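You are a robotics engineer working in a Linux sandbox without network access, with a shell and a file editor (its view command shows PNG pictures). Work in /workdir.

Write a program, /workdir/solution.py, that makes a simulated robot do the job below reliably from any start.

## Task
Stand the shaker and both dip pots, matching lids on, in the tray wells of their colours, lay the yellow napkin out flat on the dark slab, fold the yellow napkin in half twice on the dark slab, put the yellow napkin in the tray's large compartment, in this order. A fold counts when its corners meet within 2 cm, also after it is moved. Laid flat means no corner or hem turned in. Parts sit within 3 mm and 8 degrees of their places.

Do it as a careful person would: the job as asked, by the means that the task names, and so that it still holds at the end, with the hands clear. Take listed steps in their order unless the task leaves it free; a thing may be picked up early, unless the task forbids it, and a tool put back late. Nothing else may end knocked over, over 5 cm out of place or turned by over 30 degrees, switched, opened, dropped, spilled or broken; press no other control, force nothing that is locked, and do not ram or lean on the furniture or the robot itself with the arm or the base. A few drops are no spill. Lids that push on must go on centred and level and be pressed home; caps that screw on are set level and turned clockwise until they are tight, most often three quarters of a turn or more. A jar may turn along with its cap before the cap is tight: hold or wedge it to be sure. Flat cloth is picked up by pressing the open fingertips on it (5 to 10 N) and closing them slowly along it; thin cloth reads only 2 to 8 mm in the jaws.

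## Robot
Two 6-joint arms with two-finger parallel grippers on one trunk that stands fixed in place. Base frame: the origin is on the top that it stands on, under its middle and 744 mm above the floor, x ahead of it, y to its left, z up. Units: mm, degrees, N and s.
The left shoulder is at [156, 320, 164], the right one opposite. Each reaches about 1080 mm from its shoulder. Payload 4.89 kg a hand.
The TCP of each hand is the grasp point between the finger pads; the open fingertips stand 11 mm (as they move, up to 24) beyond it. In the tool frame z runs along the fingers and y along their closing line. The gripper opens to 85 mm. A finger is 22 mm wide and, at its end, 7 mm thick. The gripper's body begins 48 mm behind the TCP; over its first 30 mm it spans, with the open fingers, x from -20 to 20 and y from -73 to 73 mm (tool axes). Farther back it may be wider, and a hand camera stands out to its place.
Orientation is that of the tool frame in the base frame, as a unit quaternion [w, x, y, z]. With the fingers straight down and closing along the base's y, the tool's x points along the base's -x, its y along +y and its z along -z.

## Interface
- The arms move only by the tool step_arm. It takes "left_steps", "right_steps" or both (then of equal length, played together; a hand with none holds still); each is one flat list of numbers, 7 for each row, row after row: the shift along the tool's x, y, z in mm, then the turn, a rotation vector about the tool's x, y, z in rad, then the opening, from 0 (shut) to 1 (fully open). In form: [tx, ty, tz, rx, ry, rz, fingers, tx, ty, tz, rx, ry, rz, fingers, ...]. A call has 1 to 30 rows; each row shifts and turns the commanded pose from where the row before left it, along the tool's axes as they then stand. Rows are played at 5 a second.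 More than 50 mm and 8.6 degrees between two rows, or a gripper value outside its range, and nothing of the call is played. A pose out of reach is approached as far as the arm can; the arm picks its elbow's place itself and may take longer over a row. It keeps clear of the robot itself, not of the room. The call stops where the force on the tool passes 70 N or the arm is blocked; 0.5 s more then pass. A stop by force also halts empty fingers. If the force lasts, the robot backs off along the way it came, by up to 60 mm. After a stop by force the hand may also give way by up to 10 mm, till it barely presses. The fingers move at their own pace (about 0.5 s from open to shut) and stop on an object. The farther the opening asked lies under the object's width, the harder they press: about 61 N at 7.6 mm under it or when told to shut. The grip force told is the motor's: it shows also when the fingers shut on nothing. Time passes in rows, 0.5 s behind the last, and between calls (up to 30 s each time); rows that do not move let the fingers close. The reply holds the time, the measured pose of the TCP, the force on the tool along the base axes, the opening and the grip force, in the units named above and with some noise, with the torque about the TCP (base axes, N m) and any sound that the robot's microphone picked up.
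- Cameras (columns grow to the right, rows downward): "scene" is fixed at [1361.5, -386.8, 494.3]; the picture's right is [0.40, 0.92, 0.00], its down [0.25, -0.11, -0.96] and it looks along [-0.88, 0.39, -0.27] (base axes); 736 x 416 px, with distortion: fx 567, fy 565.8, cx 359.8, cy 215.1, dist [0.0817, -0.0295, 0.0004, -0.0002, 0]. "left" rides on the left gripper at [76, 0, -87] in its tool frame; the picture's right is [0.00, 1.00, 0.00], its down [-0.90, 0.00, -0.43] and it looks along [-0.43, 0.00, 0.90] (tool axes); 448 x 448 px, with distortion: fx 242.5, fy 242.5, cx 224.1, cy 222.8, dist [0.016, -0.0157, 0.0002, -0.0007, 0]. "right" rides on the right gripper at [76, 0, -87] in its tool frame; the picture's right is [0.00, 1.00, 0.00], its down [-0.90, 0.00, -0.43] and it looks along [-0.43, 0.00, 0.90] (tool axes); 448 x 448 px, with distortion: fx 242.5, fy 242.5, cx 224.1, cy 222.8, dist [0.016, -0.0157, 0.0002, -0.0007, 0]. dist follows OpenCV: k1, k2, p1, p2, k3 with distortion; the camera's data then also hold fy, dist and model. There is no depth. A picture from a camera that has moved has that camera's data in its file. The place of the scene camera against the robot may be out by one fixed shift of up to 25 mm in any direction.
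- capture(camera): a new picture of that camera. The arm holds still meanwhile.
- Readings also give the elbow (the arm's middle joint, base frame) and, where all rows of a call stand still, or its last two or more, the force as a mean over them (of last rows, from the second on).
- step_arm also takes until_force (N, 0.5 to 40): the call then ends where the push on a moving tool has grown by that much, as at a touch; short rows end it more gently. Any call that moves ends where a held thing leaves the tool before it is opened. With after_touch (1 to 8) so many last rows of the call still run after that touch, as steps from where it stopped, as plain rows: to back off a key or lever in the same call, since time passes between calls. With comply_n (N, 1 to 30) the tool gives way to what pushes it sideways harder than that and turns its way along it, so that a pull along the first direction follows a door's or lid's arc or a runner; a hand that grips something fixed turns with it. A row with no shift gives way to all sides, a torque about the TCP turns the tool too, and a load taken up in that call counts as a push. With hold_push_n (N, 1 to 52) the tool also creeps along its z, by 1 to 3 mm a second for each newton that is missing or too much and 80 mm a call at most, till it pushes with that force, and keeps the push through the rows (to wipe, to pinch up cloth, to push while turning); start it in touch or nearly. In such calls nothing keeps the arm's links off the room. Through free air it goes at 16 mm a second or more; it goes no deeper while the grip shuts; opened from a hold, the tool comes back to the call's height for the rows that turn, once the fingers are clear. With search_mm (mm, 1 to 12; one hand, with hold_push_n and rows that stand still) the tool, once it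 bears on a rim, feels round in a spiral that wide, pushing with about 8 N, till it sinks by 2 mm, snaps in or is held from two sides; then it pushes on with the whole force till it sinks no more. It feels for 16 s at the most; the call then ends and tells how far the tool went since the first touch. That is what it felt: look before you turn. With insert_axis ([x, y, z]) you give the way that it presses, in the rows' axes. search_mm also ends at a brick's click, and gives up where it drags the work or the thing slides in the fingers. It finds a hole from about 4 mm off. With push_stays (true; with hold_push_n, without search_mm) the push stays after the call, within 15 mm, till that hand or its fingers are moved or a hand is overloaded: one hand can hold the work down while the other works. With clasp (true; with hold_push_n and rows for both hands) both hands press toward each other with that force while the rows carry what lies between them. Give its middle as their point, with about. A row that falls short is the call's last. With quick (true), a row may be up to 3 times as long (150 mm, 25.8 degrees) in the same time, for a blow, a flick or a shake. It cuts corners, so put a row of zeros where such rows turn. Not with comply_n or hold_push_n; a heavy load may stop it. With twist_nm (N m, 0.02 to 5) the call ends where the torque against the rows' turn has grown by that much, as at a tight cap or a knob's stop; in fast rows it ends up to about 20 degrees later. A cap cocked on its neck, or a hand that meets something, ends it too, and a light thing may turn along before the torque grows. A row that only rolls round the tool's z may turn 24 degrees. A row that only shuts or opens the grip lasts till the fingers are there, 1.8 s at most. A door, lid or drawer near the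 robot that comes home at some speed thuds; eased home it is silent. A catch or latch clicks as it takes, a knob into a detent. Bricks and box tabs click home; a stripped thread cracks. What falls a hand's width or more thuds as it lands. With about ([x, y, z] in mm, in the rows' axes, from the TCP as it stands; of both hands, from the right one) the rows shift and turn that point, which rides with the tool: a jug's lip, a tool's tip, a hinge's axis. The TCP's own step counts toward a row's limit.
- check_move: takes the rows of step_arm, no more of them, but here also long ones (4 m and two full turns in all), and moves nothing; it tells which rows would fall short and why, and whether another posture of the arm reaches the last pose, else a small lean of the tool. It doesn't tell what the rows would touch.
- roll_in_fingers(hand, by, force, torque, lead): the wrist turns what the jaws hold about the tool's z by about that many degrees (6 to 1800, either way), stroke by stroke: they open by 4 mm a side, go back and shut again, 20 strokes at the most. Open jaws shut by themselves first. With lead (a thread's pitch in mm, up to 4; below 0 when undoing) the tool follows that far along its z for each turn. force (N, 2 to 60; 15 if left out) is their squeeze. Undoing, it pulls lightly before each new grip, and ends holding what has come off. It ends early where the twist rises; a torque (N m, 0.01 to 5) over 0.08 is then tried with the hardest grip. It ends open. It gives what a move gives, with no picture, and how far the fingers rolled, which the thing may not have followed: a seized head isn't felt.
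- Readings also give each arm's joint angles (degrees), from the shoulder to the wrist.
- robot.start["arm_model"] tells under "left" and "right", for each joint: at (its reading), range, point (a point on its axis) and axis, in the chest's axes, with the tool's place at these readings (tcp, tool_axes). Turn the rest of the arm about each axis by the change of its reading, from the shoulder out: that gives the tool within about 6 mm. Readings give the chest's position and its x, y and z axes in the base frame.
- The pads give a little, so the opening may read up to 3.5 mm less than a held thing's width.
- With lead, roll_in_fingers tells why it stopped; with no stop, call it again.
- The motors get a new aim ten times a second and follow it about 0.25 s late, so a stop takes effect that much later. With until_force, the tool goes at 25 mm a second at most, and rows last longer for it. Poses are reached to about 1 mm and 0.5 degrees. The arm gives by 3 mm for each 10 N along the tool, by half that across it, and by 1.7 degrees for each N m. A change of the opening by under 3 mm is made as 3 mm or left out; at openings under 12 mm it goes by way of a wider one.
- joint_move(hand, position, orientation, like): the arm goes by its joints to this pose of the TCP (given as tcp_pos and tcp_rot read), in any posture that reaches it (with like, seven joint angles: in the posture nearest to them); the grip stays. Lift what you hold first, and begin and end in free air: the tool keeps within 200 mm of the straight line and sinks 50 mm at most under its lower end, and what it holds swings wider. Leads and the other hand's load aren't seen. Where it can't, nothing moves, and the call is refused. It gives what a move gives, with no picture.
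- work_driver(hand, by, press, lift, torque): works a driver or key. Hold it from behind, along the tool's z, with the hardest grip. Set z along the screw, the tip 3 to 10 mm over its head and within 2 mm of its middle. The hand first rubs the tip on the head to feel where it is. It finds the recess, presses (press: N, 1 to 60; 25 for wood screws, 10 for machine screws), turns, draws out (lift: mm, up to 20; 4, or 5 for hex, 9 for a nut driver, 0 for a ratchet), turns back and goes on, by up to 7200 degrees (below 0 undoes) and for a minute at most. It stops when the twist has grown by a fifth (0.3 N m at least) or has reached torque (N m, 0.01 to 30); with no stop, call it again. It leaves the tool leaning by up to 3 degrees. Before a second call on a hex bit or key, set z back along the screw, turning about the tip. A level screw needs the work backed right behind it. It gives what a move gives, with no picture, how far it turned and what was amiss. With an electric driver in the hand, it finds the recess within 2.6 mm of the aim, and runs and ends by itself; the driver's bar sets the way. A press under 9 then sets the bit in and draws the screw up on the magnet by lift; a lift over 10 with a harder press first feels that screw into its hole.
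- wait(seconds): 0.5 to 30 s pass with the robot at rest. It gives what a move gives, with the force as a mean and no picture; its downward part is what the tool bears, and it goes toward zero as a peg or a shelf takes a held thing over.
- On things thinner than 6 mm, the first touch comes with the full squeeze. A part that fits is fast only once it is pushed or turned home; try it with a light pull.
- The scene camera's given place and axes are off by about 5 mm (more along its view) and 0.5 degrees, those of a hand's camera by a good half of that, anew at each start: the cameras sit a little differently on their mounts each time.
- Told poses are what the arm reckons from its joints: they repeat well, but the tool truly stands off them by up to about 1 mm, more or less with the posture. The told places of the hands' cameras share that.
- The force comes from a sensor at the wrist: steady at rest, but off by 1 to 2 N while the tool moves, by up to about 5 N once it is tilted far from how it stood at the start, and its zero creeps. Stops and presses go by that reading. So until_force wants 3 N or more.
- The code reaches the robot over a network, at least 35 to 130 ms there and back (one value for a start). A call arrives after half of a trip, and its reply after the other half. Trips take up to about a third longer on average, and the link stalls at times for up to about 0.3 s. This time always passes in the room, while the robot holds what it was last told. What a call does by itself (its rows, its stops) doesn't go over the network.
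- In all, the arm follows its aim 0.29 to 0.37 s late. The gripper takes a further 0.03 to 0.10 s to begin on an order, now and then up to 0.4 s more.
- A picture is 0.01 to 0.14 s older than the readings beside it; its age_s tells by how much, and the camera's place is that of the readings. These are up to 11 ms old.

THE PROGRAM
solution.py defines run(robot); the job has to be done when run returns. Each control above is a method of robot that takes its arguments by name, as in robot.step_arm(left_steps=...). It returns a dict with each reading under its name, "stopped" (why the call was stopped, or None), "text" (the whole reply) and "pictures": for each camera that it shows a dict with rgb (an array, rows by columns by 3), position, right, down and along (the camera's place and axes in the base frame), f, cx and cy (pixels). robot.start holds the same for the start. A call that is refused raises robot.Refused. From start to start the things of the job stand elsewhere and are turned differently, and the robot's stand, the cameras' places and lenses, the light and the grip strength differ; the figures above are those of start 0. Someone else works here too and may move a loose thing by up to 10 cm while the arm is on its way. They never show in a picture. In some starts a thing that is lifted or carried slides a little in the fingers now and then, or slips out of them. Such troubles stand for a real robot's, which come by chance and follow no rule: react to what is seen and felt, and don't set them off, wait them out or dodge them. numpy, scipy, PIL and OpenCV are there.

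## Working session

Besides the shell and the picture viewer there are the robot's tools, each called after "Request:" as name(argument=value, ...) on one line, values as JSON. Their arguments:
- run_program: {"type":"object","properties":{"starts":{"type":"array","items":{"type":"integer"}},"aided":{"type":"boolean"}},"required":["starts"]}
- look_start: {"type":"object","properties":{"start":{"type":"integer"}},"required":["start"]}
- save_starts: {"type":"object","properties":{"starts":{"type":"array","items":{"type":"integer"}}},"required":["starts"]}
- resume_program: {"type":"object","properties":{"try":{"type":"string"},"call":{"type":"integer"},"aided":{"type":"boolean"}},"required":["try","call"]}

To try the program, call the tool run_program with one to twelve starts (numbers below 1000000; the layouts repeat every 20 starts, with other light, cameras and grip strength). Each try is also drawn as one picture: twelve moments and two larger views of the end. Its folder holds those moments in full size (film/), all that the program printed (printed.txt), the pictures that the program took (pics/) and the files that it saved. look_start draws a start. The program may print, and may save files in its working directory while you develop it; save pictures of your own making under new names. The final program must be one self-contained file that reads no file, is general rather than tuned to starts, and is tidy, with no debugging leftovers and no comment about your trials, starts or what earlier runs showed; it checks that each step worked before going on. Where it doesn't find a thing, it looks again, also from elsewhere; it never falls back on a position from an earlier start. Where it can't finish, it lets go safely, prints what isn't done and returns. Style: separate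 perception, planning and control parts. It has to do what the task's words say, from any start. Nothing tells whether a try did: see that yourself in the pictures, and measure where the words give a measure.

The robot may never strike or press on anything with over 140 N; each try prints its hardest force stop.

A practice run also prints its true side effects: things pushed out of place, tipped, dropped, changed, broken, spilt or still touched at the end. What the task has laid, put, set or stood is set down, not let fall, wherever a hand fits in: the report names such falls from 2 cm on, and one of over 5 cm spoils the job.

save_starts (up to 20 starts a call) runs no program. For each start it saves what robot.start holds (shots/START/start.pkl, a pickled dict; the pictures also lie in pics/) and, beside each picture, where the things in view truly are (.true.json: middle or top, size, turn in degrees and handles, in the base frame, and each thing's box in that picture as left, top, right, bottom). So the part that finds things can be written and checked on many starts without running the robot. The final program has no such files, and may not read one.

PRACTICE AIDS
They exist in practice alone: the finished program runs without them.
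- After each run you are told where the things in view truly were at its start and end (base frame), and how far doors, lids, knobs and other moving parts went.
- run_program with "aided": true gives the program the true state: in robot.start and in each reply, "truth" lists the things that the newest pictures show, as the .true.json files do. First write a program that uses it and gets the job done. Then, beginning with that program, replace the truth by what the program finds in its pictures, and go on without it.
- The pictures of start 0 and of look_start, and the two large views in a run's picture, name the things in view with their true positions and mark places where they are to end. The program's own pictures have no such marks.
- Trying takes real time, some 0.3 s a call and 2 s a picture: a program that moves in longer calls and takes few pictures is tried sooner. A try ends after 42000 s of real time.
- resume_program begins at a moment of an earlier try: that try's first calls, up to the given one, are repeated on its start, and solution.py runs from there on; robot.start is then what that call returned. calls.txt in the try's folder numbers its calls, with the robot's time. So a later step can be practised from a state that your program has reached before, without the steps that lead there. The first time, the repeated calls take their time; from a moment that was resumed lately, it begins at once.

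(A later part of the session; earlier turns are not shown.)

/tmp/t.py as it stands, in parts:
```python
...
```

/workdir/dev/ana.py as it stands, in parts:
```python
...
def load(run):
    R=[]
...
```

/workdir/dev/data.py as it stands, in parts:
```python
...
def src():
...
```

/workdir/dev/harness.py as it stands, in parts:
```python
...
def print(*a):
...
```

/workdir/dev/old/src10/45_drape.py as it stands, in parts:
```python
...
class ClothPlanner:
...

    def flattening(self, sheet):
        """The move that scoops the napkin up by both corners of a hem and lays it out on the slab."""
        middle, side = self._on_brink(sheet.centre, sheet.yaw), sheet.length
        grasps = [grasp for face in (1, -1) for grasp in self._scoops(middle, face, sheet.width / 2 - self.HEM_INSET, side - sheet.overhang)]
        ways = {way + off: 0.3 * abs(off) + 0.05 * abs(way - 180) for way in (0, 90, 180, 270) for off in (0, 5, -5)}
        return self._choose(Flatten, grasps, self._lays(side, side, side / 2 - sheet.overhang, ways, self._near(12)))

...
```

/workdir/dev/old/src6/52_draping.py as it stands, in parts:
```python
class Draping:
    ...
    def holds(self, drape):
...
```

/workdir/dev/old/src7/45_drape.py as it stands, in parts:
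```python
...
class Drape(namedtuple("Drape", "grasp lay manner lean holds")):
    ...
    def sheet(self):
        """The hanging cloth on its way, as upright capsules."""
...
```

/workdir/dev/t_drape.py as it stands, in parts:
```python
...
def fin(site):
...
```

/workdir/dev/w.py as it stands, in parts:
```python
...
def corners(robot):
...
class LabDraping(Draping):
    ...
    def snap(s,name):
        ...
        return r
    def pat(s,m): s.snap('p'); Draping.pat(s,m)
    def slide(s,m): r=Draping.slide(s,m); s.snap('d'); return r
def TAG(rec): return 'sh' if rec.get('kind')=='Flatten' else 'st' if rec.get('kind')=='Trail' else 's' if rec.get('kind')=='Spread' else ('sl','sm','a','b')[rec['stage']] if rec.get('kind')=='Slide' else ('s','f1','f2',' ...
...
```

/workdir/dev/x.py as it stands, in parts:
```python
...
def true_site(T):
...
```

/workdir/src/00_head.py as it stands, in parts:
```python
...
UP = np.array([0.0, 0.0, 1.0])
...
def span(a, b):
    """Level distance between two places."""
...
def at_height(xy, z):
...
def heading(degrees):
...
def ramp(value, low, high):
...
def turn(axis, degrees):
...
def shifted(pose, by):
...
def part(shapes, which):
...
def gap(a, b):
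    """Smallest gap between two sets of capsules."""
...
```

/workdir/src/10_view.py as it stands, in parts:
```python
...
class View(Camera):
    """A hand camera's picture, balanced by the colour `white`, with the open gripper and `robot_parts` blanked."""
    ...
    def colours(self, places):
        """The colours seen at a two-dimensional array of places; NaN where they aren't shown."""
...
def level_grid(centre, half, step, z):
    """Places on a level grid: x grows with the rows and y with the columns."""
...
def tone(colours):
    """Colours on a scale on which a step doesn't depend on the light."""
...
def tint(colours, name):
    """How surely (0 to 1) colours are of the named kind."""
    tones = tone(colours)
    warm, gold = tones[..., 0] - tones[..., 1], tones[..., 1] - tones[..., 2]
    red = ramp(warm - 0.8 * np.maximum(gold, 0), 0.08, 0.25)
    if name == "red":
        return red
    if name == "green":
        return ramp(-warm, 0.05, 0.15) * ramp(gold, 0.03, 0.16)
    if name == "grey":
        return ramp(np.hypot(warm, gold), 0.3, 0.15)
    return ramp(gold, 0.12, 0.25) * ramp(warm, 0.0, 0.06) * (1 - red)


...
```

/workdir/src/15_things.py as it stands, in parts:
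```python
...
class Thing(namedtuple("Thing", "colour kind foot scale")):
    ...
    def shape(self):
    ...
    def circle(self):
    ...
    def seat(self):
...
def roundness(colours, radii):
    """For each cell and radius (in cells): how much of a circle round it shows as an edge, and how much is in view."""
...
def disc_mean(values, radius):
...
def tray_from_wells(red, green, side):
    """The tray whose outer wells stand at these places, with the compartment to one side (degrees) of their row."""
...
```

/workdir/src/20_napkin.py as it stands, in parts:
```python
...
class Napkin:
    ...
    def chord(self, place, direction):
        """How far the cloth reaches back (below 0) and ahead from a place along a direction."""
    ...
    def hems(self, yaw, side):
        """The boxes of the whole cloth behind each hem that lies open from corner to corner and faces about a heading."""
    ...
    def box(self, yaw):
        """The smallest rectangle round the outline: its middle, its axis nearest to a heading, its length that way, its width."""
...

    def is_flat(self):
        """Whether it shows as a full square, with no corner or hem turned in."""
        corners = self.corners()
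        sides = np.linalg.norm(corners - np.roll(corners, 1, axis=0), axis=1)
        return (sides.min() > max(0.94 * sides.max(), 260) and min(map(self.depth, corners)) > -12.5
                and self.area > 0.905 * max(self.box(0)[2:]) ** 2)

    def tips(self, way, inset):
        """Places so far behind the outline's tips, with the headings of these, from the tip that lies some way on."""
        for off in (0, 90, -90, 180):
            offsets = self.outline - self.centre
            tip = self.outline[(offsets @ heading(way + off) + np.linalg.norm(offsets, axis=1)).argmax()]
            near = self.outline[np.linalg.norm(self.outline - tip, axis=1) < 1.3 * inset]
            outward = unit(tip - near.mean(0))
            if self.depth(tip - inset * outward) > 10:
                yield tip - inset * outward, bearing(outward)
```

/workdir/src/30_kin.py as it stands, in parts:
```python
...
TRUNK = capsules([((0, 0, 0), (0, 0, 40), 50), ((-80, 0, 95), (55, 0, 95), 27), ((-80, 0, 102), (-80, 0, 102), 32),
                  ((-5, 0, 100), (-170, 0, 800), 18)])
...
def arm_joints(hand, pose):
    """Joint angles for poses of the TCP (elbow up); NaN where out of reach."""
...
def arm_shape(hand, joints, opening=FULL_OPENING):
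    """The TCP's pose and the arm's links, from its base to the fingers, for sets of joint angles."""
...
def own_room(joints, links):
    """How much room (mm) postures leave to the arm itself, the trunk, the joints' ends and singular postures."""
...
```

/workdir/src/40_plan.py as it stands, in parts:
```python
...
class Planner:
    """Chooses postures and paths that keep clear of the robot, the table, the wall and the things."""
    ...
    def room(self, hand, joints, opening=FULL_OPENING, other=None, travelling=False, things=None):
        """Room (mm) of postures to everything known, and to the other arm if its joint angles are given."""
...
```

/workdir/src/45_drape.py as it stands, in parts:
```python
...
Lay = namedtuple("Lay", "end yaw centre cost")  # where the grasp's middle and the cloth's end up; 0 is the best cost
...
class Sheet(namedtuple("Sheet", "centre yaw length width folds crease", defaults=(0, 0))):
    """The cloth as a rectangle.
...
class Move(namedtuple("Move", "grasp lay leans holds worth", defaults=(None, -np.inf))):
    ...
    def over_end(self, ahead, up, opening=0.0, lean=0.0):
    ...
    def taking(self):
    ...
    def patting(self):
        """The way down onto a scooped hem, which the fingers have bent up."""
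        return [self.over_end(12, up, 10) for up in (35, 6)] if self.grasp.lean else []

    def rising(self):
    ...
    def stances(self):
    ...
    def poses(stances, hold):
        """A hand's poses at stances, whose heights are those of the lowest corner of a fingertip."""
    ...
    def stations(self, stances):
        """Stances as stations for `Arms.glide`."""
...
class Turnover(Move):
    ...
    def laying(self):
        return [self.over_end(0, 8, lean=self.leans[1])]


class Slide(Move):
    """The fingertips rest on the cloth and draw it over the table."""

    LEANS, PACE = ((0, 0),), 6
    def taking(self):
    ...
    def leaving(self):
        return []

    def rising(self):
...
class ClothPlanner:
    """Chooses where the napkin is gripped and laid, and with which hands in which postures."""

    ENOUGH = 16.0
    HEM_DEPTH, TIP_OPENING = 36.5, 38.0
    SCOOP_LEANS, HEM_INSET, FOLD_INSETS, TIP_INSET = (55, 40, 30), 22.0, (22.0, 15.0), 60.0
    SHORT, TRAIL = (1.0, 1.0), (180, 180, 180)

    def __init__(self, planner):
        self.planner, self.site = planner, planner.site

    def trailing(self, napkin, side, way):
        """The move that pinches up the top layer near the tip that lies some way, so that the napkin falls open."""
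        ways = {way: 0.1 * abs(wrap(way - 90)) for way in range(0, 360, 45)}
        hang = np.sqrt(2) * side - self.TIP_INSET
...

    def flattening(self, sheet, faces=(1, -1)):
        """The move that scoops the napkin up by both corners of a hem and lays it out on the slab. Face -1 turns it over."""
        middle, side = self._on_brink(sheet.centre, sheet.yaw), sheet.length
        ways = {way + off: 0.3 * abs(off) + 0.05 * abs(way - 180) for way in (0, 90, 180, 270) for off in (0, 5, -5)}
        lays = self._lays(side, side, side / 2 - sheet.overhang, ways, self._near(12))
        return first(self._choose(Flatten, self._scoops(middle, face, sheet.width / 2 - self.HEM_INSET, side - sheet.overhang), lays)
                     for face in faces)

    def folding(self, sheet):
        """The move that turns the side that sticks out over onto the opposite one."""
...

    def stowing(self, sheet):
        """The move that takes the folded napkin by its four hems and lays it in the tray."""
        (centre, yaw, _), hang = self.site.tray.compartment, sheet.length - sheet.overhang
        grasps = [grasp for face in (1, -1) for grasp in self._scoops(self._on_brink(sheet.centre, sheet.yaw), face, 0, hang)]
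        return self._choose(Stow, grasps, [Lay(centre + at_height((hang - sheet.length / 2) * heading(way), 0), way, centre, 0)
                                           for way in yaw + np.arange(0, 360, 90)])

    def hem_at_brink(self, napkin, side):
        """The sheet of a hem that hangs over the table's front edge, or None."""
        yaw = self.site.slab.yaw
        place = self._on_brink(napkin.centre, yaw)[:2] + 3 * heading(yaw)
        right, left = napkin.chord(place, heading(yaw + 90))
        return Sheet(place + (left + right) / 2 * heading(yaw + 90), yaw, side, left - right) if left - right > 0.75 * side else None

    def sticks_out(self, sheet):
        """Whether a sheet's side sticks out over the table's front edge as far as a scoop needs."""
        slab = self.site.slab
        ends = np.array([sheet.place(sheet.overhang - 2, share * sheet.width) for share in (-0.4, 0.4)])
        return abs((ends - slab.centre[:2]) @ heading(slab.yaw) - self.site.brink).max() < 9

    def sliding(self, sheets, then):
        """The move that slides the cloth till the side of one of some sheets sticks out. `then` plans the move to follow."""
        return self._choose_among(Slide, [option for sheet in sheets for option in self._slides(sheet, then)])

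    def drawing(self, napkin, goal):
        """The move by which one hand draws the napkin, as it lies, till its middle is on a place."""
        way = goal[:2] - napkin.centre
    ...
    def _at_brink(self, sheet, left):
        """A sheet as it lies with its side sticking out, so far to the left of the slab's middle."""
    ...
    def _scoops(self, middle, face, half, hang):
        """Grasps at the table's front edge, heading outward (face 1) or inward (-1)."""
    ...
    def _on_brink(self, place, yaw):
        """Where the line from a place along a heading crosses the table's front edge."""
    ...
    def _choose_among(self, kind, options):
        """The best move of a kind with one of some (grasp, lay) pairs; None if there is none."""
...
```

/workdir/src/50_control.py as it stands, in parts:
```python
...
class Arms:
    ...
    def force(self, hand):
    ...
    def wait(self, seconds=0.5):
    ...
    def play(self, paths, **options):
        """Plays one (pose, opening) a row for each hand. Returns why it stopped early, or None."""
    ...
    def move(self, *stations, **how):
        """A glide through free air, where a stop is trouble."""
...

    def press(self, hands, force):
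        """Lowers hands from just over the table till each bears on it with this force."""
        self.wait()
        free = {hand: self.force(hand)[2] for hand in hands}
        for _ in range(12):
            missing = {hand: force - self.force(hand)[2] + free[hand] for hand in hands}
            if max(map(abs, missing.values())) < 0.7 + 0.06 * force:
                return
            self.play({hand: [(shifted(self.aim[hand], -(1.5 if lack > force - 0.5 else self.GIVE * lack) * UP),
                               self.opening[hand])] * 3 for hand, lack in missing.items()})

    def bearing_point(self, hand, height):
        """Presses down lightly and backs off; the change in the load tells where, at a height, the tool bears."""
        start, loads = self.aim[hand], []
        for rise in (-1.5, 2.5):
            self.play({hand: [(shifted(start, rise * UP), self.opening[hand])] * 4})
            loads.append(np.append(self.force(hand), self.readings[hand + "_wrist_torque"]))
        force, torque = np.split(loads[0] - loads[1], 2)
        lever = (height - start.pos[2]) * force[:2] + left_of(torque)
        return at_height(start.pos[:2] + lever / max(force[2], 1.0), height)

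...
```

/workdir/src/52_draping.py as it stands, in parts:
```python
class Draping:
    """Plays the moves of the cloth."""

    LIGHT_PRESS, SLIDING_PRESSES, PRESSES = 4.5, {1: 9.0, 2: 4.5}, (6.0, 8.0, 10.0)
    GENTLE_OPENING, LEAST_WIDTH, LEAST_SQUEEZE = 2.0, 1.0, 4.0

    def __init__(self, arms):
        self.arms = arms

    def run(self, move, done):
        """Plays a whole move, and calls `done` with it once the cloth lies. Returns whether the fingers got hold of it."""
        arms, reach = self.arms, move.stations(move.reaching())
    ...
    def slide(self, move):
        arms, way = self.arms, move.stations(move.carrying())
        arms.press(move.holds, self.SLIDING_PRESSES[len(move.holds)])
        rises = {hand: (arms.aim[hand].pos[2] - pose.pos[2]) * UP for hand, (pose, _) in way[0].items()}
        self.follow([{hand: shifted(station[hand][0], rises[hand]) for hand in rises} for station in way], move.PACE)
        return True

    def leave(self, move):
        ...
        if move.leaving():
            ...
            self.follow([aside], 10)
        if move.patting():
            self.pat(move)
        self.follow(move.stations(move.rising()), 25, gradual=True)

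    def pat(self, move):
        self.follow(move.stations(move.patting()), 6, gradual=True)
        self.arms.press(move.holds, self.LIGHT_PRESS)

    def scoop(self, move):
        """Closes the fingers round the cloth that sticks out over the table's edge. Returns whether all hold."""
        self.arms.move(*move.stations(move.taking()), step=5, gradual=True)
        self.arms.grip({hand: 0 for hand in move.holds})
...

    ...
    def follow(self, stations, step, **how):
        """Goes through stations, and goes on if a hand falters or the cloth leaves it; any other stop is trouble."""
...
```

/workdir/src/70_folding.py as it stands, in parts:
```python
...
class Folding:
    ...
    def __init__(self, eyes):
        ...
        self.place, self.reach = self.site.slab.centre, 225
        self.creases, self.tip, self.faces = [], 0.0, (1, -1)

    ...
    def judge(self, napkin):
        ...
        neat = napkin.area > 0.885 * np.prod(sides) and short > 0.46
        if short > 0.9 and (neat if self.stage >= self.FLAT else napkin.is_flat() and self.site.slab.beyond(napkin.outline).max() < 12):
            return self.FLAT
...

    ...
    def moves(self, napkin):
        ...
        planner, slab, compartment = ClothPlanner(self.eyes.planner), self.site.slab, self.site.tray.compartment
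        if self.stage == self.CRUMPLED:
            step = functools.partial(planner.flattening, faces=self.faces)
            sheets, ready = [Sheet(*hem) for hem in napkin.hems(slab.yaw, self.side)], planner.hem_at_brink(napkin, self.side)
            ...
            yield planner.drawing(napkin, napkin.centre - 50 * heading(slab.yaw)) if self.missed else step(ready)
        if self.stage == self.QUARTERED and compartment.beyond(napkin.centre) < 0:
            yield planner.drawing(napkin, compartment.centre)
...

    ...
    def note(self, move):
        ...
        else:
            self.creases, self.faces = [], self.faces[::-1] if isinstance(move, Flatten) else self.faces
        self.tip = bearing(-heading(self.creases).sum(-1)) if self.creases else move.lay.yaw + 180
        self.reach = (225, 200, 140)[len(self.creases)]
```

```bash
cd /workdir/dev; cat >> /tmp/t.py <<'E'
print(whites)
ims=[]
for col in('red','green'):
    th=tray.wells[col]; grid=level_grid(th.foot,59,1.2,th.circle()[2]); cols=v.colours(grid); t=tint(cols,col); print(cols[49,49],disc_mean(t,.9*th.shape.radius/1.2)[49,49],roundness(cols,np.array([1.])*th.shape.radius/1.2)[0][0,46:53,46:53].max())
E
python3 /tmp/t.py | tail -3; sed -n 100,175p ../src/10_view.py
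```

```text
{'left': array([0.9641247 , 1.0378183 , 0.99875134], dtype=float32), 'right': array([1.0979321 , 0.9917    , 0.91041607], dtype=float32)}
[101.18455    34.399773    6.8918095] 0.4011052 0.90219337
[52.71095  85.440605 35.043648] 0.6520123 0.91448486

    def axes(self):
        return turn(UP, self.yaw)

    def beyond(self, places):
        """How far places lie outside the square; below 0 inside."""
        return abs((places[..., :2] - self.centre[:2]) @ self.axes()[:2, :2]).max(-1) - self.half

    def outline(self, per_side):
        outward = np.repeat([at_height(heading(self.yaw + 90 * side), 0) for side in range(4)], per_side, axis=0)
        along = np.tile(np.linspace(-0.93, 0.93, per_side), 4)[:, None] * np.cross(UP, outward)
        return self.centre + self.half * (outward + along), outward


def find_slab(view):
    """The dark square on the light table, roughly; None if the view doesn't show it."""
    centres = level_grid((330, 0), (220, 320), 10, 0.0).reshape(-1, 1, 3)
    best, least = None, 0.22
    for yaw in range(-45, 45, 3):
        rim, outward = Square(np.zeros(3), yaw, 210.0).outline(10)
        steps = tone(view.colours(centres + rim + 11 * outward)) - tone(view.colours(centres + rim - 11 * outward))
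        scores = np.clip(np.nan_to_num(steps[..., 0]), -0.2, 0.6).mean(1)
        if scores.max() > least:
            best, least = Square(centres[scores.argmax(), 0], yaw, 210.0), scores.max()
    return best


def calibrate(pictures, slab):
    """The slab and the hand cameras' mounts that bring its edges together in all (hand, picture) pairs."""
    def unpack(values):
        return Square(values[:3], values[3], values[4]), dict(zip(HANDS, values[5:].reshape(2, 6)))

    def misses(values):
        slab, mounts = unpack(values)
        off_edge = [slab.beyond(Camera(picture, mounts[hand]).on_level(pixels, slab.centre[2]))
                    for (hand, picture), pixels in zip(pictures, edges) if len(pixels)]
        return np.concatenate([*off_edge, values[2:3] / 8, values[5:] / np.tile([2, 2, 6, 0.3, 0.3, 0.3], 2)])

    values = np.array([*slab.centre, slab.yaw, slab.half, *np.zeros(12)])
    for reach, slack in ((22, 3.0), (8, 1.0), (4, 0.5)):
        slab, mounts = unpack(values)
        edges = []
        for hand, picture in pictures:
            view = View(picture, mounts[hand])
            points, strengths = edge_points(view, *slab.outline(40), reach, brighter_outside=True)
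            edges.append(view.pixels(points[strengths > 0.1]))
        values = optimize.least_squares(misses, values, loss="cauchy", f_scale=slack, x_scale="jac").x
    return unpack(values)


def table_white(views, slab):
    """The colour of the table beside the slab, by which a camera's pictures are balanced."""
    rim, outward = slab.outline(40)
    seen = np.vstack([view.colours((rim + 8 * outward)[None])[0][edge_points(view, rim, outward, 4, True)[1] > 0.1]
                      for view in views])
    return np.nanmedian(seen / seen.mean(-1, keepdims=True), axis=0)


def find_brink(views, slab):
    """How far the table's front edge lies ahead of the slab's middle; None if the views don't show it."""
    rim, ahead = (side[:40] for side in slab.outline(40))
    edges = [edge_points(view, rim + 85 * ahead, -ahead, 78, brighter_outside=True) for view in views]
    points = np.vstack([points[strengths > 0.08] for points, strengths in edges])
    return float(np.median((points - slab.centre) @ ahead[0])) if len(points) > 20 else None


def find_wall(views, slab):
    """The table's left end, beyond which no arm may go, as (normal, distance); None if the views don't show it."""
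    ahead, left = slab.axes().T[:2]
    reaches = np.arange(slab.half + 60, 1000, 3.0)
    places = slab.centre + reaches[:, None, None] * left + np.linspace(-slab.half, slab.half, 40)[:, None] * ahead
    drops = np.array([(tone(view.colours(places - 7 * left)) - tone(view.colours(places + 7 * left))).min(-1)
                      for view in views])
    scores = np.clip(np.nan_to_num(np.fmax.reduce(drops)), 0, 0.45).mean(1)
    ends = np.flatnonzero(scores > 0.33)
    return (left, left @ slab.centre + reaches[ends[-1]] - 12) if len(ends) else None
```

```bash
cd /workdir/dev; cat > t_col.py <<'E'
import sys; sys.path.insert(0,'/workdir/dev')
from data import *
globals().update(src()); import pickle,glob
out={k:[] for k in('red','green','wood','nap')}
for d in sorted(glob.glob('/workdir/runs/0[23]*/')):
    try: sl,mounts,whites=pickle.load(open(d+'eyes.pk','rb'))
    except Exception: continue
    per={}
    for n in range(10,17):
        try: c=pickle.load(open(d+'cap%03d.pk'%n,'rb'))
        except Exception: break
        tr=c['truth'].get('bamboo tasting tray'); h=c['cam']
        if not tr or h=='scene': continue
        sc=tr['size'][1]/322; A=turn(UP,tr['yaw']); tray=tray_from_wells(*[at_height(tr['centre'],sl[0][2])+A@[k*74.5,114.4,0]*sc for k in(-1,1)],-90)
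        if np.linalg.norm(c['pic']['position']-tray.wells['grey'].foot)>320: continue
        v=View(c['pic'],mounts[h],whites[h])
        for k,p in(('red',tray.wells['red'].seat()),('green',tray.wells['green'].seat()),('wood',(tray.compartment.centre+tray.wells['grey'].seat())/2)):
            t=np.nanmean(tone(v.colours(level_grid(p,10,2,p[2]))),(0,1))
            if np.isfinite(t).all(): out[k].append((t[0]-t[1],t[1]-t[2]))
for k in('red','green','wood'):
    w,g=np.array(out[k]).T; print(k,len(w),'warm',np.percentile(w,[0,5,50,95,100]).round(2),'gold',np.percentile(g,[0,5,50,95,100]).round(2),'old',np.percentile(w-.8*g,[0,5,50,95,100]).round(2),'new',np.percentile(w-np.minimum(.8*g,.2+.3*g),[0,5,50,95,100]).round(2))
E
python3 t_col.py 2>&1 | grep -v Warn | tail -4
```

```text
  t=np.nanmean(tone(v.colours(level_grid(p,10,2,p[2]))),(0,1))
red 115 warm [0.65 0.7  0.84 0.98 1.06] gold [-0.08 -0.06  0.14  0.34  0.4 ] old [0.5  0.53 0.72 0.96 1.11] new [0.5  0.53 0.72 0.96 1.11]
green 115 warm [-0.4  -0.38 -0.31 -0.26 -0.24] gold [0.39 0.45 0.56 0.66 0.77] old [-0.99 -0.9  -0.76 -0.64 -0.56] new [-0.82 -0.77 -0.67 -0.61 -0.56]
wood 115 warm [0.15 0.16 0.2  0.24 0.26] gold [0.25 0.27 0.38 0.53 0.57] old [-0.29 -0.21 -0.11 -0.02  0.02] new [-0.2  -0.17 -0.1  -0.02  0.02]
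```

```bash
cd /workdir; cat > /tmp/e.py <<'E'
import sys; sys.path.insert(0,'/workdir/dev'); from ed import *
sub('src/10_view.py','red = ramp(warm - 0.8 * np.maximum(gold, 0), 0.08, 0.25)','red = ramp(warm - np.interp(gold, (0, 0.4, 1.4), (0, 0.32, 0.62)), 0.08, 0.25)')
f='src/20_napkin.py'
cut(f,'    def is_flat(self):','    def tips(','''    def is_flat(self, slack=1.0):
        """Whether it shows as a full square, with no corner or hem turned in. `slack` widens the limits."""
        corners, (centre, yaw, *sides) = self.corners(), self.box(0)
        chords = np.array([[np.ptp(self.chord(centre + aside * heading(way + 90), heading(way)))
                            for aside in np.linspace(-1, 1, 5) * (width / 2 - 28)] for way, width in zip((yaw + 90, yaw), sides)])
        flaws = (np.ptp(chords, axis=1).max() / 15, np.ptp(chords.mean(1)) / 10, -min(map(self.depth, corners)) / 11.5,
                 abs(span(*corners[::2]) - span(*corners[1::2])) / 25,
                 (1.007 - self.area / cv2.contourArea(corners.astype(np.float32))) / 0.01)
        return max(flaws) < slack

''')
f='src/50_control.py'
cut(f,'    def press(self, hands, force):','    def bearing_point','''    def press(self, hands, force):
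        """Lowers hands from just over the table till each bears on it with this force, or a little more."""
        self.wait()
        free = {hand: self.force(hand)[2] for hand in hands}
        for _ in range(14):
            missing = {hand: force - self.force(hand)[2] + free[hand] for hand in hands}
            downs = {hand: 0 if -4 < lack < 1 else 1.5 if lack > force - 0.5 else self.GIVE * lack for hand, lack in missing.items()}
            if not any(downs.values()):
                return
            self.play({hand: [(shifted(self.aim[hand], -down * UP), self.opening[hand])] * 3 for hand, down in downs.items()})

''')
f='src/52_draping.py'
sub(f,'LIGHT_PRESS, SLIDING_PRESSES, PRESSES = 4.5, {1: 9.0, 2: 4.5}, (6.0, 8.0, 10.0)','SLIDING_PRESSES, PRESSES, HOLD = {1: 9.0, 2: 6.0}, (6.0, 8.0, 10.0), True')
sub(f,'for station in way], move.PACE)','for station in way], move.PACE, **dict(hold_push_n=self.SLIDING_PRESSES[len(move.holds)]) if self.HOLD else {})')
cut(f,'        if move.patting():','    def scoop(','''        self.follow(move.stations(move.patting()), 6, gradual=True)
        self.follow(move.stations(move.rising()), 25, gradual=True)

''')
sub(f,'''        self.follow(move.stations(move.patting()), 6, gradual=True)
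''','''        if move.patting():
            self.follow(move.stations(move.patting()), 6, gradual=True)
''')
sub(f,'self.arms.move(*move.stations(move.taking()), step=5, gradual=True)','self.follow(move.stations(move.taking()), 5, gradual=True)')
f='src/45_drape.py'
sub(f,'''        """The way down onto a scooped hem, which the fingers have bent up."""
        return [self.over_end(12, up, 10) for up in (35, 6)] if self.grasp.lean else []
''','''        return []
''')
sub(f,'''        return [self.over_end(0, 8, lean=self.leans[1])]
''','''        return [self.over_end(0, 8, lean=self.leans[1])]

    def patting(self):
        """The way down onto the hem, which the fingers have bent up, and back."""
        return [self.over_end(12, up, 14) for up in (35, 5, 25)]
''')
sub(f,'''    def flattening(self, sheet, faces=(1, -1)):
        """The move that scoops the napkin up by both corners of a hem and lays it out on the slab. Face -1 turns it over."""''','''    def flattening(self, sheet):
        """The move that scoops the napkin up by both corners of a hem and lays it out, if it can with the same face up."""''')
sub(f,'for face in faces)','for face in (1, -1))')
cut(f,'    def stowing(self, sheet):','    def sliding(','''    def stowing(self, sheet):
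        """The move that takes the folded napkin by its four hems and lays it in the tray.

        It is held nearer to the loose corners than to the crease, which is stiffer, so that neither side flops over.
        """
        (centre, yaw, _), hang = self.site.tray.compartment, sheet.length - sheet.overhang
        aside = sheet.crease * (self.CORNER_INSET - sheet.width / 2)
        middle = self._on_brink(sheet.place(0, aside), sheet.yaw)
        return self._choose_among(Stow, [
            (grasp, Lay(centre + turn(UP, way) @ [hang - sheet.length / 2, face * aside, 0], way, centre, 0))
            for face in (1, -1) for grasp in self._scoops(middle, face, 0, hang) for way in yaw + np.arange(0, 360, 90)])

    def part_at_brink(self, napkin, side):
        """The sheet behind the stretch of cloth that lies across the table's front edge; its width may be 0."""
        yaw = self.site.slab.yaw
        place = self._on_brink(napkin.centre, yaw)[:2] + 3 * heading(yaw)
        right, left = napkin.chord(place, heading(yaw + 90))
        return Sheet(place + (left + right) / 2 * heading(yaw + 90), yaw, side, left - right)

    def sticks_out(self, sheet):
        """Whether a sheet's side sticks out over the table's front edge as far as a scoop needs."""
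        slab = self.site.slab
        ends = np.array([sheet.place(sheet.overhang, share * sheet.width) for share in (-0.4, 0.4)])
        return abs((ends - slab.centre[:2]) @ heading(slab.yaw) - self.site.brink).max() < 12

''')
sub(f,'SHORT, TRAIL = (1.0, 1.0), (180, 180, 180)','SHORT, TRAIL, CORNER_INSET = (1.0, 1.0), (180, 180, 180), 55.0')
f='src/70_folding.py'
sub(f,'self.creases, self.tip, self.faces = [], 0.0, (1, -1)','self.creases, self.tip, self.flattenings = [], 0.0, 0')
sub(f,'napkin.is_flat() and','napkin.is_flat(max(self.flattenings / 3, 1)) and')
cut(f,'''        if self.stage == self.CRUMPLED:
            step = functools''','        if self.stage == self.QUARTERED and compartment','''        outside = planner.part_at_brink(napkin, self.side)
        if self.stage == self.CRUMPLED:
            step, sheets = planner.flattening, [Sheet(*hem) for hem in napkin.hems(slab.yaw, self.side)]
            ready = [outside] if outside.width > 0.75 * self.side else []
        else:
            step, sheets = planner.stowing if self.stage == self.QUARTERED else planner.folding, self.sheets(napkin)
            ready = filter(planner.sticks_out, sheets)
        if not self.missed:
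            yield from map(step, ready)
        if outside.width > 0.4 * self.side:
            yield planner.drawing(napkin, napkin.centre - 55 * heading(slab.yaw))
''')
sub(f,'''            self.creases, self.faces = [], self.faces[::-1] if isinstance(move, Flatten) else self.faces
''','''            self.creases = []
            self.flattenings += isinstance(move, Flatten)
''')
f='dev/w.py'
sub(f,"    def pat(s,m): s.snap('p'); Draping.pat(s,m)\n","")
E
python3 /tmp/e.py; cd dev; python3 an10.py 032 033 034 | awk '{print $1,$5}' | tr '\n' ' '; cat > /tmp/t.py <<'E'
import sys; sys.path.insert(0,'/workdir/dev')
from t_drape import *
from ana import load
site,st,T=true_site(0); fin(site); pl=Planner(site); P=ClothPlanner(pl); sl=site.slab
r=[r for r in load('034') if r['s']=='1460' and r['tag']=='a'][0]; print(r['box'],r['slab'],sl, r['brink'])
for v in(50,75,100,125):
  for L,W in((320,165),(324,158),(330,158)):
    sh=P._at_brink(Sheet(0,0,L,W,1,1),v); m=P.folding(sh); print(v,L,W,f(m,site),m and round(m.worth))
sh=P._at_brink(Sheet(0,0,320,165,1,1),100); m=P.folding(sh); S=m.stances()
for h,hold in m.holds.items():
    J=arm_joints(h,m.poses(S,hold)); L=arm_shape(h,J,S[:,6])[1]; print(h,hold,pl.room(h,J,S[:,6]).round().astype(int)); print(own_room(J,L).round().astype(int), (gap(part(L,np.s_[2:12]),TRUNK)-14).round().astype(int)[-8:])
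E
python3 /tmp/t.py
```

```text
2 F1 3 F1 3 F1 3 F1 4 F1 4 F1 4 F1 4 F1 5 F1 5 F1 5 F1 5 F1 6 F1 6 F1 6 F1 7 F1 7 F1 7 F1 7 F1 8 F1 8 F1 8 F1 9 F1 10 F1 10 F1 11 F1 12 F1 13 F0 14 F0 16 F0 16 F0 16 F0 18 F1 18 F0 21 F0 21 F0 22 F0 22 F0 26 F0 33 F0 34 F0 35 F0 35 F0 35 F0 40 F0 42 F0 47 F0 [[337.5, 134.2], -33.866001129150405, 324.6826477050781, 159.6251678466797] [[221.7, 124.7, -4.9], -31.802370986560746, 210.1094858851584] Square(centre=array([222., 125.,  -4.]), yaw=-32.0, half=210) 233.33008675789526
50 320 165 -180r1l1^4 16
50 324 158 -180r1l1^4 11
50 330 158 -180r1l1^4 7
75 320 165 -180r1l1^3 15
75 324 158 -180r1l1^3 12
75 330 158 -180r1l1^4 10
100 320 165 -180r1l1^4 8
100 324 158 -180r1l1^4 6
100 330 158 - None
125 320 165 - None
125 324 158 - None
125 330 158 - None
right Hold(side=1, turn=-90, tilt=-15) [175  64  63  58  58  62  81 104 132 163 165 166 167 149 126 105  88  77
  77  67  72  68  70 116]
[175  64  63  58  58  62  81 104 132 163 165 166 167 149 126 105  88  77
  77  67  72  68  70 116] [ 88  77  77  67  72  68  70 116]
left Hold(side=-1, turn=90, tilt=-15) [169 139 153  92 148 154 156 159 162 159 148 132 115 101  86  74  63  52
  52  31  27  18  26  28]
[180 139 153 156 148 160 169 172 168 159 148 132 115 101  86  74  63  52
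  52  31  27  18  26  28] [200 200 200 172 148 165 152 133]
```

```bash
cd /workdir && ls -la . src dev | head -120 && wc -l src/* && cat dev/mt.sh dev/mk.sh
```

```text
.:
total 160
drwxr-xr-x   9 agent agent   4096 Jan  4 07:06 .
drwxr-xr-x  22 root  root    4096 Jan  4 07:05 ..
drwxr-xr-x   2 agent agent   4096 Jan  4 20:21 __pycache__
drwxr-xr-x   3 agent agent   4096 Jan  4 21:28 dev
drwxr-xr-x   2 agent agent   4096 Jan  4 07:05 pics
drwxr-xr-x 244 agent agent  12288 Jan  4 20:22 runs
drwxr-xr-x  22 agent agent   4096 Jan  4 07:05 shots
-rw-r--r--   1 agent agent 110024 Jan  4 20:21 solution.py
drwxr-xr-x   2 agent agent   4096 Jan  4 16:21 src
drwxr-xr-x   3 agent agent   4096 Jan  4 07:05 start0

dev:
total 10040
drwxr-xr-x 3 agent agent    4096 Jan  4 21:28 .
drwxr-xr-x 9 agent agent    4096 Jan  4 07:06 ..
-rw-r--r-- 1 agent agent  664076 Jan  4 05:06 a.png
-rw-r--r-- 1 agent agent    1247 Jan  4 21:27 an10.py
-rw-r--r-- 1 agent agent     482 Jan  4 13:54 an2.py
-rw-r--r-- 1 agent agent     753 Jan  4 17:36 an3.py
-rw-r--r-- 1 agent agent     785 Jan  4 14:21 an4.py
-rw-r--r-- 1 agent agent     650 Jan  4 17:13 an5.py
-rw-r--r-- 1 agent agent     642 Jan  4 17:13 an6.py
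-rw-r--r-- 1 agent agent     547 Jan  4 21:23 an7.py
-rw-r--r-- 1 agent agent     668 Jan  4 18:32 an8.py
-rw-r--r-- 1 agent agent     663 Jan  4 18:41 an9.py
-rw-r--r-- 1 agent agent     678 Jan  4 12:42 ana.py
-rw-r--r-- 1 agent agent 1257400 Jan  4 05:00 b.png
-rw-r--r-- 1 agent agent    5799 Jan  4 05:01 base.py
-rw-r--r-- 1 agent agent    3474 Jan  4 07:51 cal.pk
-rw-r--r-- 1 agent agent   13992 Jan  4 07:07 cl.py
-rwxr-xr-x 1 agent agent     292 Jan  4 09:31 clog.sh
-rw-r--r-- 1 agent agent    2865 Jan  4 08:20 data.py
-rw-r--r-- 1 agent agent    1122 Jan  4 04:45 e1.py
-rw-r--r-- 1 agent agent     260 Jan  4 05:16 e10.py
-rw-r--r-- 1 agent agent     583 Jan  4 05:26 e11.py
-rw-r--r-- 1 agent agent     403 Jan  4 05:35 e12.py
-rw-r--r-- 1 agent agent     212 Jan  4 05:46 e13.py
-rw-r--r-- 1 agent agent    1018 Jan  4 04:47 e2.py
-rw-r--r-- 1 agent agent    1550 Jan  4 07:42 e20.py
-rw-r--r-- 1 agent agent     639 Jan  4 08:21 e21.py
-rw-r--r-- 1 agent agent    1279 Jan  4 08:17 e22.py
-rw-r--r-- 1 agent agent     881 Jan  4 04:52 e3.py
-rw-r--r-- 1 agent agent    1113 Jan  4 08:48 e30.py
-rw-r--r-- 1 agent agent    3626 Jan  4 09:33 e31.py
-rw-r--r-- 1 agent agent    2581 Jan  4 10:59 e32.py
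-rw-r--r-- 1 agent agent    1725 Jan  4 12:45 e33.py
-rw-r--r-- 1 agent agent    1988 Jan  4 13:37 e34.py
-rw-r--r-- 1 agent agent     446 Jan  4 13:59 e35.py
-rw-r--r-- 1 agent agent     553 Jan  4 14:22 e36.py
-rw-r--r-- 1 agent agent     547 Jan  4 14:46 e37.py
-rw-r--r-- 1 agent agent     995 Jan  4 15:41 e38.py
-rw-r--r-- 1 agent agent     396 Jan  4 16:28 e39.py
-rw-r--r-- 1 agent agent    1837 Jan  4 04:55 e4.py
-rw-r--r-- 1 agent agent     275 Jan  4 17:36 e40.py
-rw-r--r-- 1 agent agent     187 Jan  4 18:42 e41.py
-rw-r--r-- 1 agent agent     365 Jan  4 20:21 e42.py
-rw-r--r-- 1 agent agent    1276 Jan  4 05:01 e5.py
-rw-r--r-- 1 agent agent     889 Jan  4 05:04 e6.py
-rw-r--r-- 1 agent agent    1213 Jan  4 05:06 e7.py
-rw-r--r-- 1 agent agent    1180 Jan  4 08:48 e_mock.py
-rw-r--r-- 1 agent agent     257 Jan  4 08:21 ed.py
-rw-r--r-- 1 agent agent    3111 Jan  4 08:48 harness.py
-rw-r--r-- 1 agent agent     769 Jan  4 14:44 hg.py
-rw-r--r-- 1 agent agent    2246 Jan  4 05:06 kin.py
-rw-r--r-- 1 agent agent     704 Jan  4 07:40 lay.py
-rwxr-xr-x 1 agent agent     393 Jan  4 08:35 log.sh
-rw-r--r-- 1 agent agent 3912617 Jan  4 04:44 m0.png
-rw-r--r-- 1 agent agent 4043094 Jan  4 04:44 m1.png
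-rwxr-xr-x 1 agent agent     241 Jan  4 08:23 mk.sh
-rw-r--r-- 1 agent agent    3856 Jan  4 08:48 mock.py
-rw-r--r-- 1 agent agent     871 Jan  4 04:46 mont.py
-rwxr-xr-x 1 agent agent     259 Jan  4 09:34 mt.sh
-rw-r--r-- 1 agent agent    1184 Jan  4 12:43 naps.py
-rw-r--r-- 1 agent agent     498 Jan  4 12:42 naps2.py
drwxr-xr-x 7 agent agent    4096 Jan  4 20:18 old
-rw-r--r-- 1 agent agent     690 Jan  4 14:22 outl.py
-rw-r--r-- 1 agent agent    1086 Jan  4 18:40 outl2.py
-rw-r--r-- 1 agent agent     572 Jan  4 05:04 pole.py
-rw-r--r-- 1 agent agent     527 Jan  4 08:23 st_meas.py
-rwxr-xr-x 1 agent agent    1043 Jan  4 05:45 sum.sh
-rw-r--r-- 1 agent agent     605 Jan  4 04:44 summ.py
-rw-r--r-- 1 agent agent    1060 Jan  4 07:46 t_cal.py
-rw-r--r-- 1 agent agent    1415 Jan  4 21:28 t_col.py
-rw-r--r-- 1 agent agent    2011 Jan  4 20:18 t_drape.py
-rw-r--r-- 1 agent agent     444 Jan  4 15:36 t_edge.py
-rw-r--r-- 1 agent agent     521 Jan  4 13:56 t_flat.py
-rw-r--r-- 1 agent agent     976 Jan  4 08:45 t_map.py
-rw-r--r-- 1 agent agent    1823 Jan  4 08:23 t_meas.py
-rw-r--r-- 1 agent agent    1612 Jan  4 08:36 t_meas2.py
-rw-r--r-- 1 agent agent     997 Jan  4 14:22 t_mid.py
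-rw-r--r-- 1 agent agent    2029 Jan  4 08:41 t_nap.py
-rw-r--r-- 1 agent agent    1486 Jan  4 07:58 t_plan.py
-rw-r--r-- 1 agent agent    2096 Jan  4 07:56 t_things.py
-rw-r--r-- 1 agent agent    1138 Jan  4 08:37 t_tray.py
-rw-r--r-- 1 agent agent     674 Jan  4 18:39 t_tu2.py
-rw-r--r-- 1 agent agent     451 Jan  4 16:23 t_turn.py
-rw-r--r-- 1 agent agent    2067 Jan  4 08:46 t_why.py
-rw-r--r-- 1 agent agent     756 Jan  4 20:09 t_x.py
-rw-r--r-- 1 agent agent     168 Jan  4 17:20 td.sh
-rw-r--r-- 1 agent agent     764 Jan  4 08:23 undef.py
-rw-r--r-- 1 agent agent    3758 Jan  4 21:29 w.py
-rw-r--r-- 1 agent agent     520 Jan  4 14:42 wr.py
-rw-r--r-- 1 agent agent     678 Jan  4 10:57 wrists.py
-rw-r--r-- 1 agent agent    5543 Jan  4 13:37 x.py
-rw-r--r-- 1 agent agent    5052 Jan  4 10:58 y.py
-rw-r--r-- 1 agent agent    5981 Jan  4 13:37 z.py

src:
total 136
drwxr-xr-x 2 agent agent  4096 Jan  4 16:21 .
drwxr-xr-x 9 agent agent  4096 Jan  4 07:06 ..
-rw-r--r-- 1 agent agent  4491 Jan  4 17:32 00_head.py
-rw-r--r-- 1 agent agent  9098 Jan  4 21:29 10_view.py
-rw-r--r-- 1 agent agent 13375 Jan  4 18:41 15_things.py
-rw-r--r-- 1 agent agent  6819 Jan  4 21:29 20_napkin.py
-rw-r--r-- 1 agent agent  5475 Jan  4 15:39 30_kin.py
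-rw-r--r-- 1 agent agent  8115 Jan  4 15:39 40_plan.py
   149 src/00_head.py
   175 src/10_view.py
   266 src/15_things.py
   116 src/20_napkin.py
    92 src/30_kin.py
   144 src/40_plan.py
   398 src/45_drape.py
   199 src/50_control.py
   123 src/52_draping.py
    96 src/55_eyes.py
   140 src/60_rigid.py
   119 src/70_folding.py
  2017 total
#!/bin/bash
cd /workdir; rm -rf /tmp/mock/000_start3; dev/mk.sh "$@"; MOCK=1 python3 dev/mock.py 3 runs/021_start303/cap001.pk | tail -4; grep -E "TROUBLE|Error|line " /tmp/mock/000_start3/log.txt | tail -4 | cut -c1-200; wc -l /tmp/mock/000_start3/rec.jsonl
#!/bin/bash
# usage: dev/mk.sh files...   builds solution.py from src (all but 90_run) + harness + files
cd /workdir; cat $(ls src/*.py | grep -v 90_) dev/harness.py "$@" > solution.py; python3 -m py_compile solution.py
python3 dev/undef.py
```

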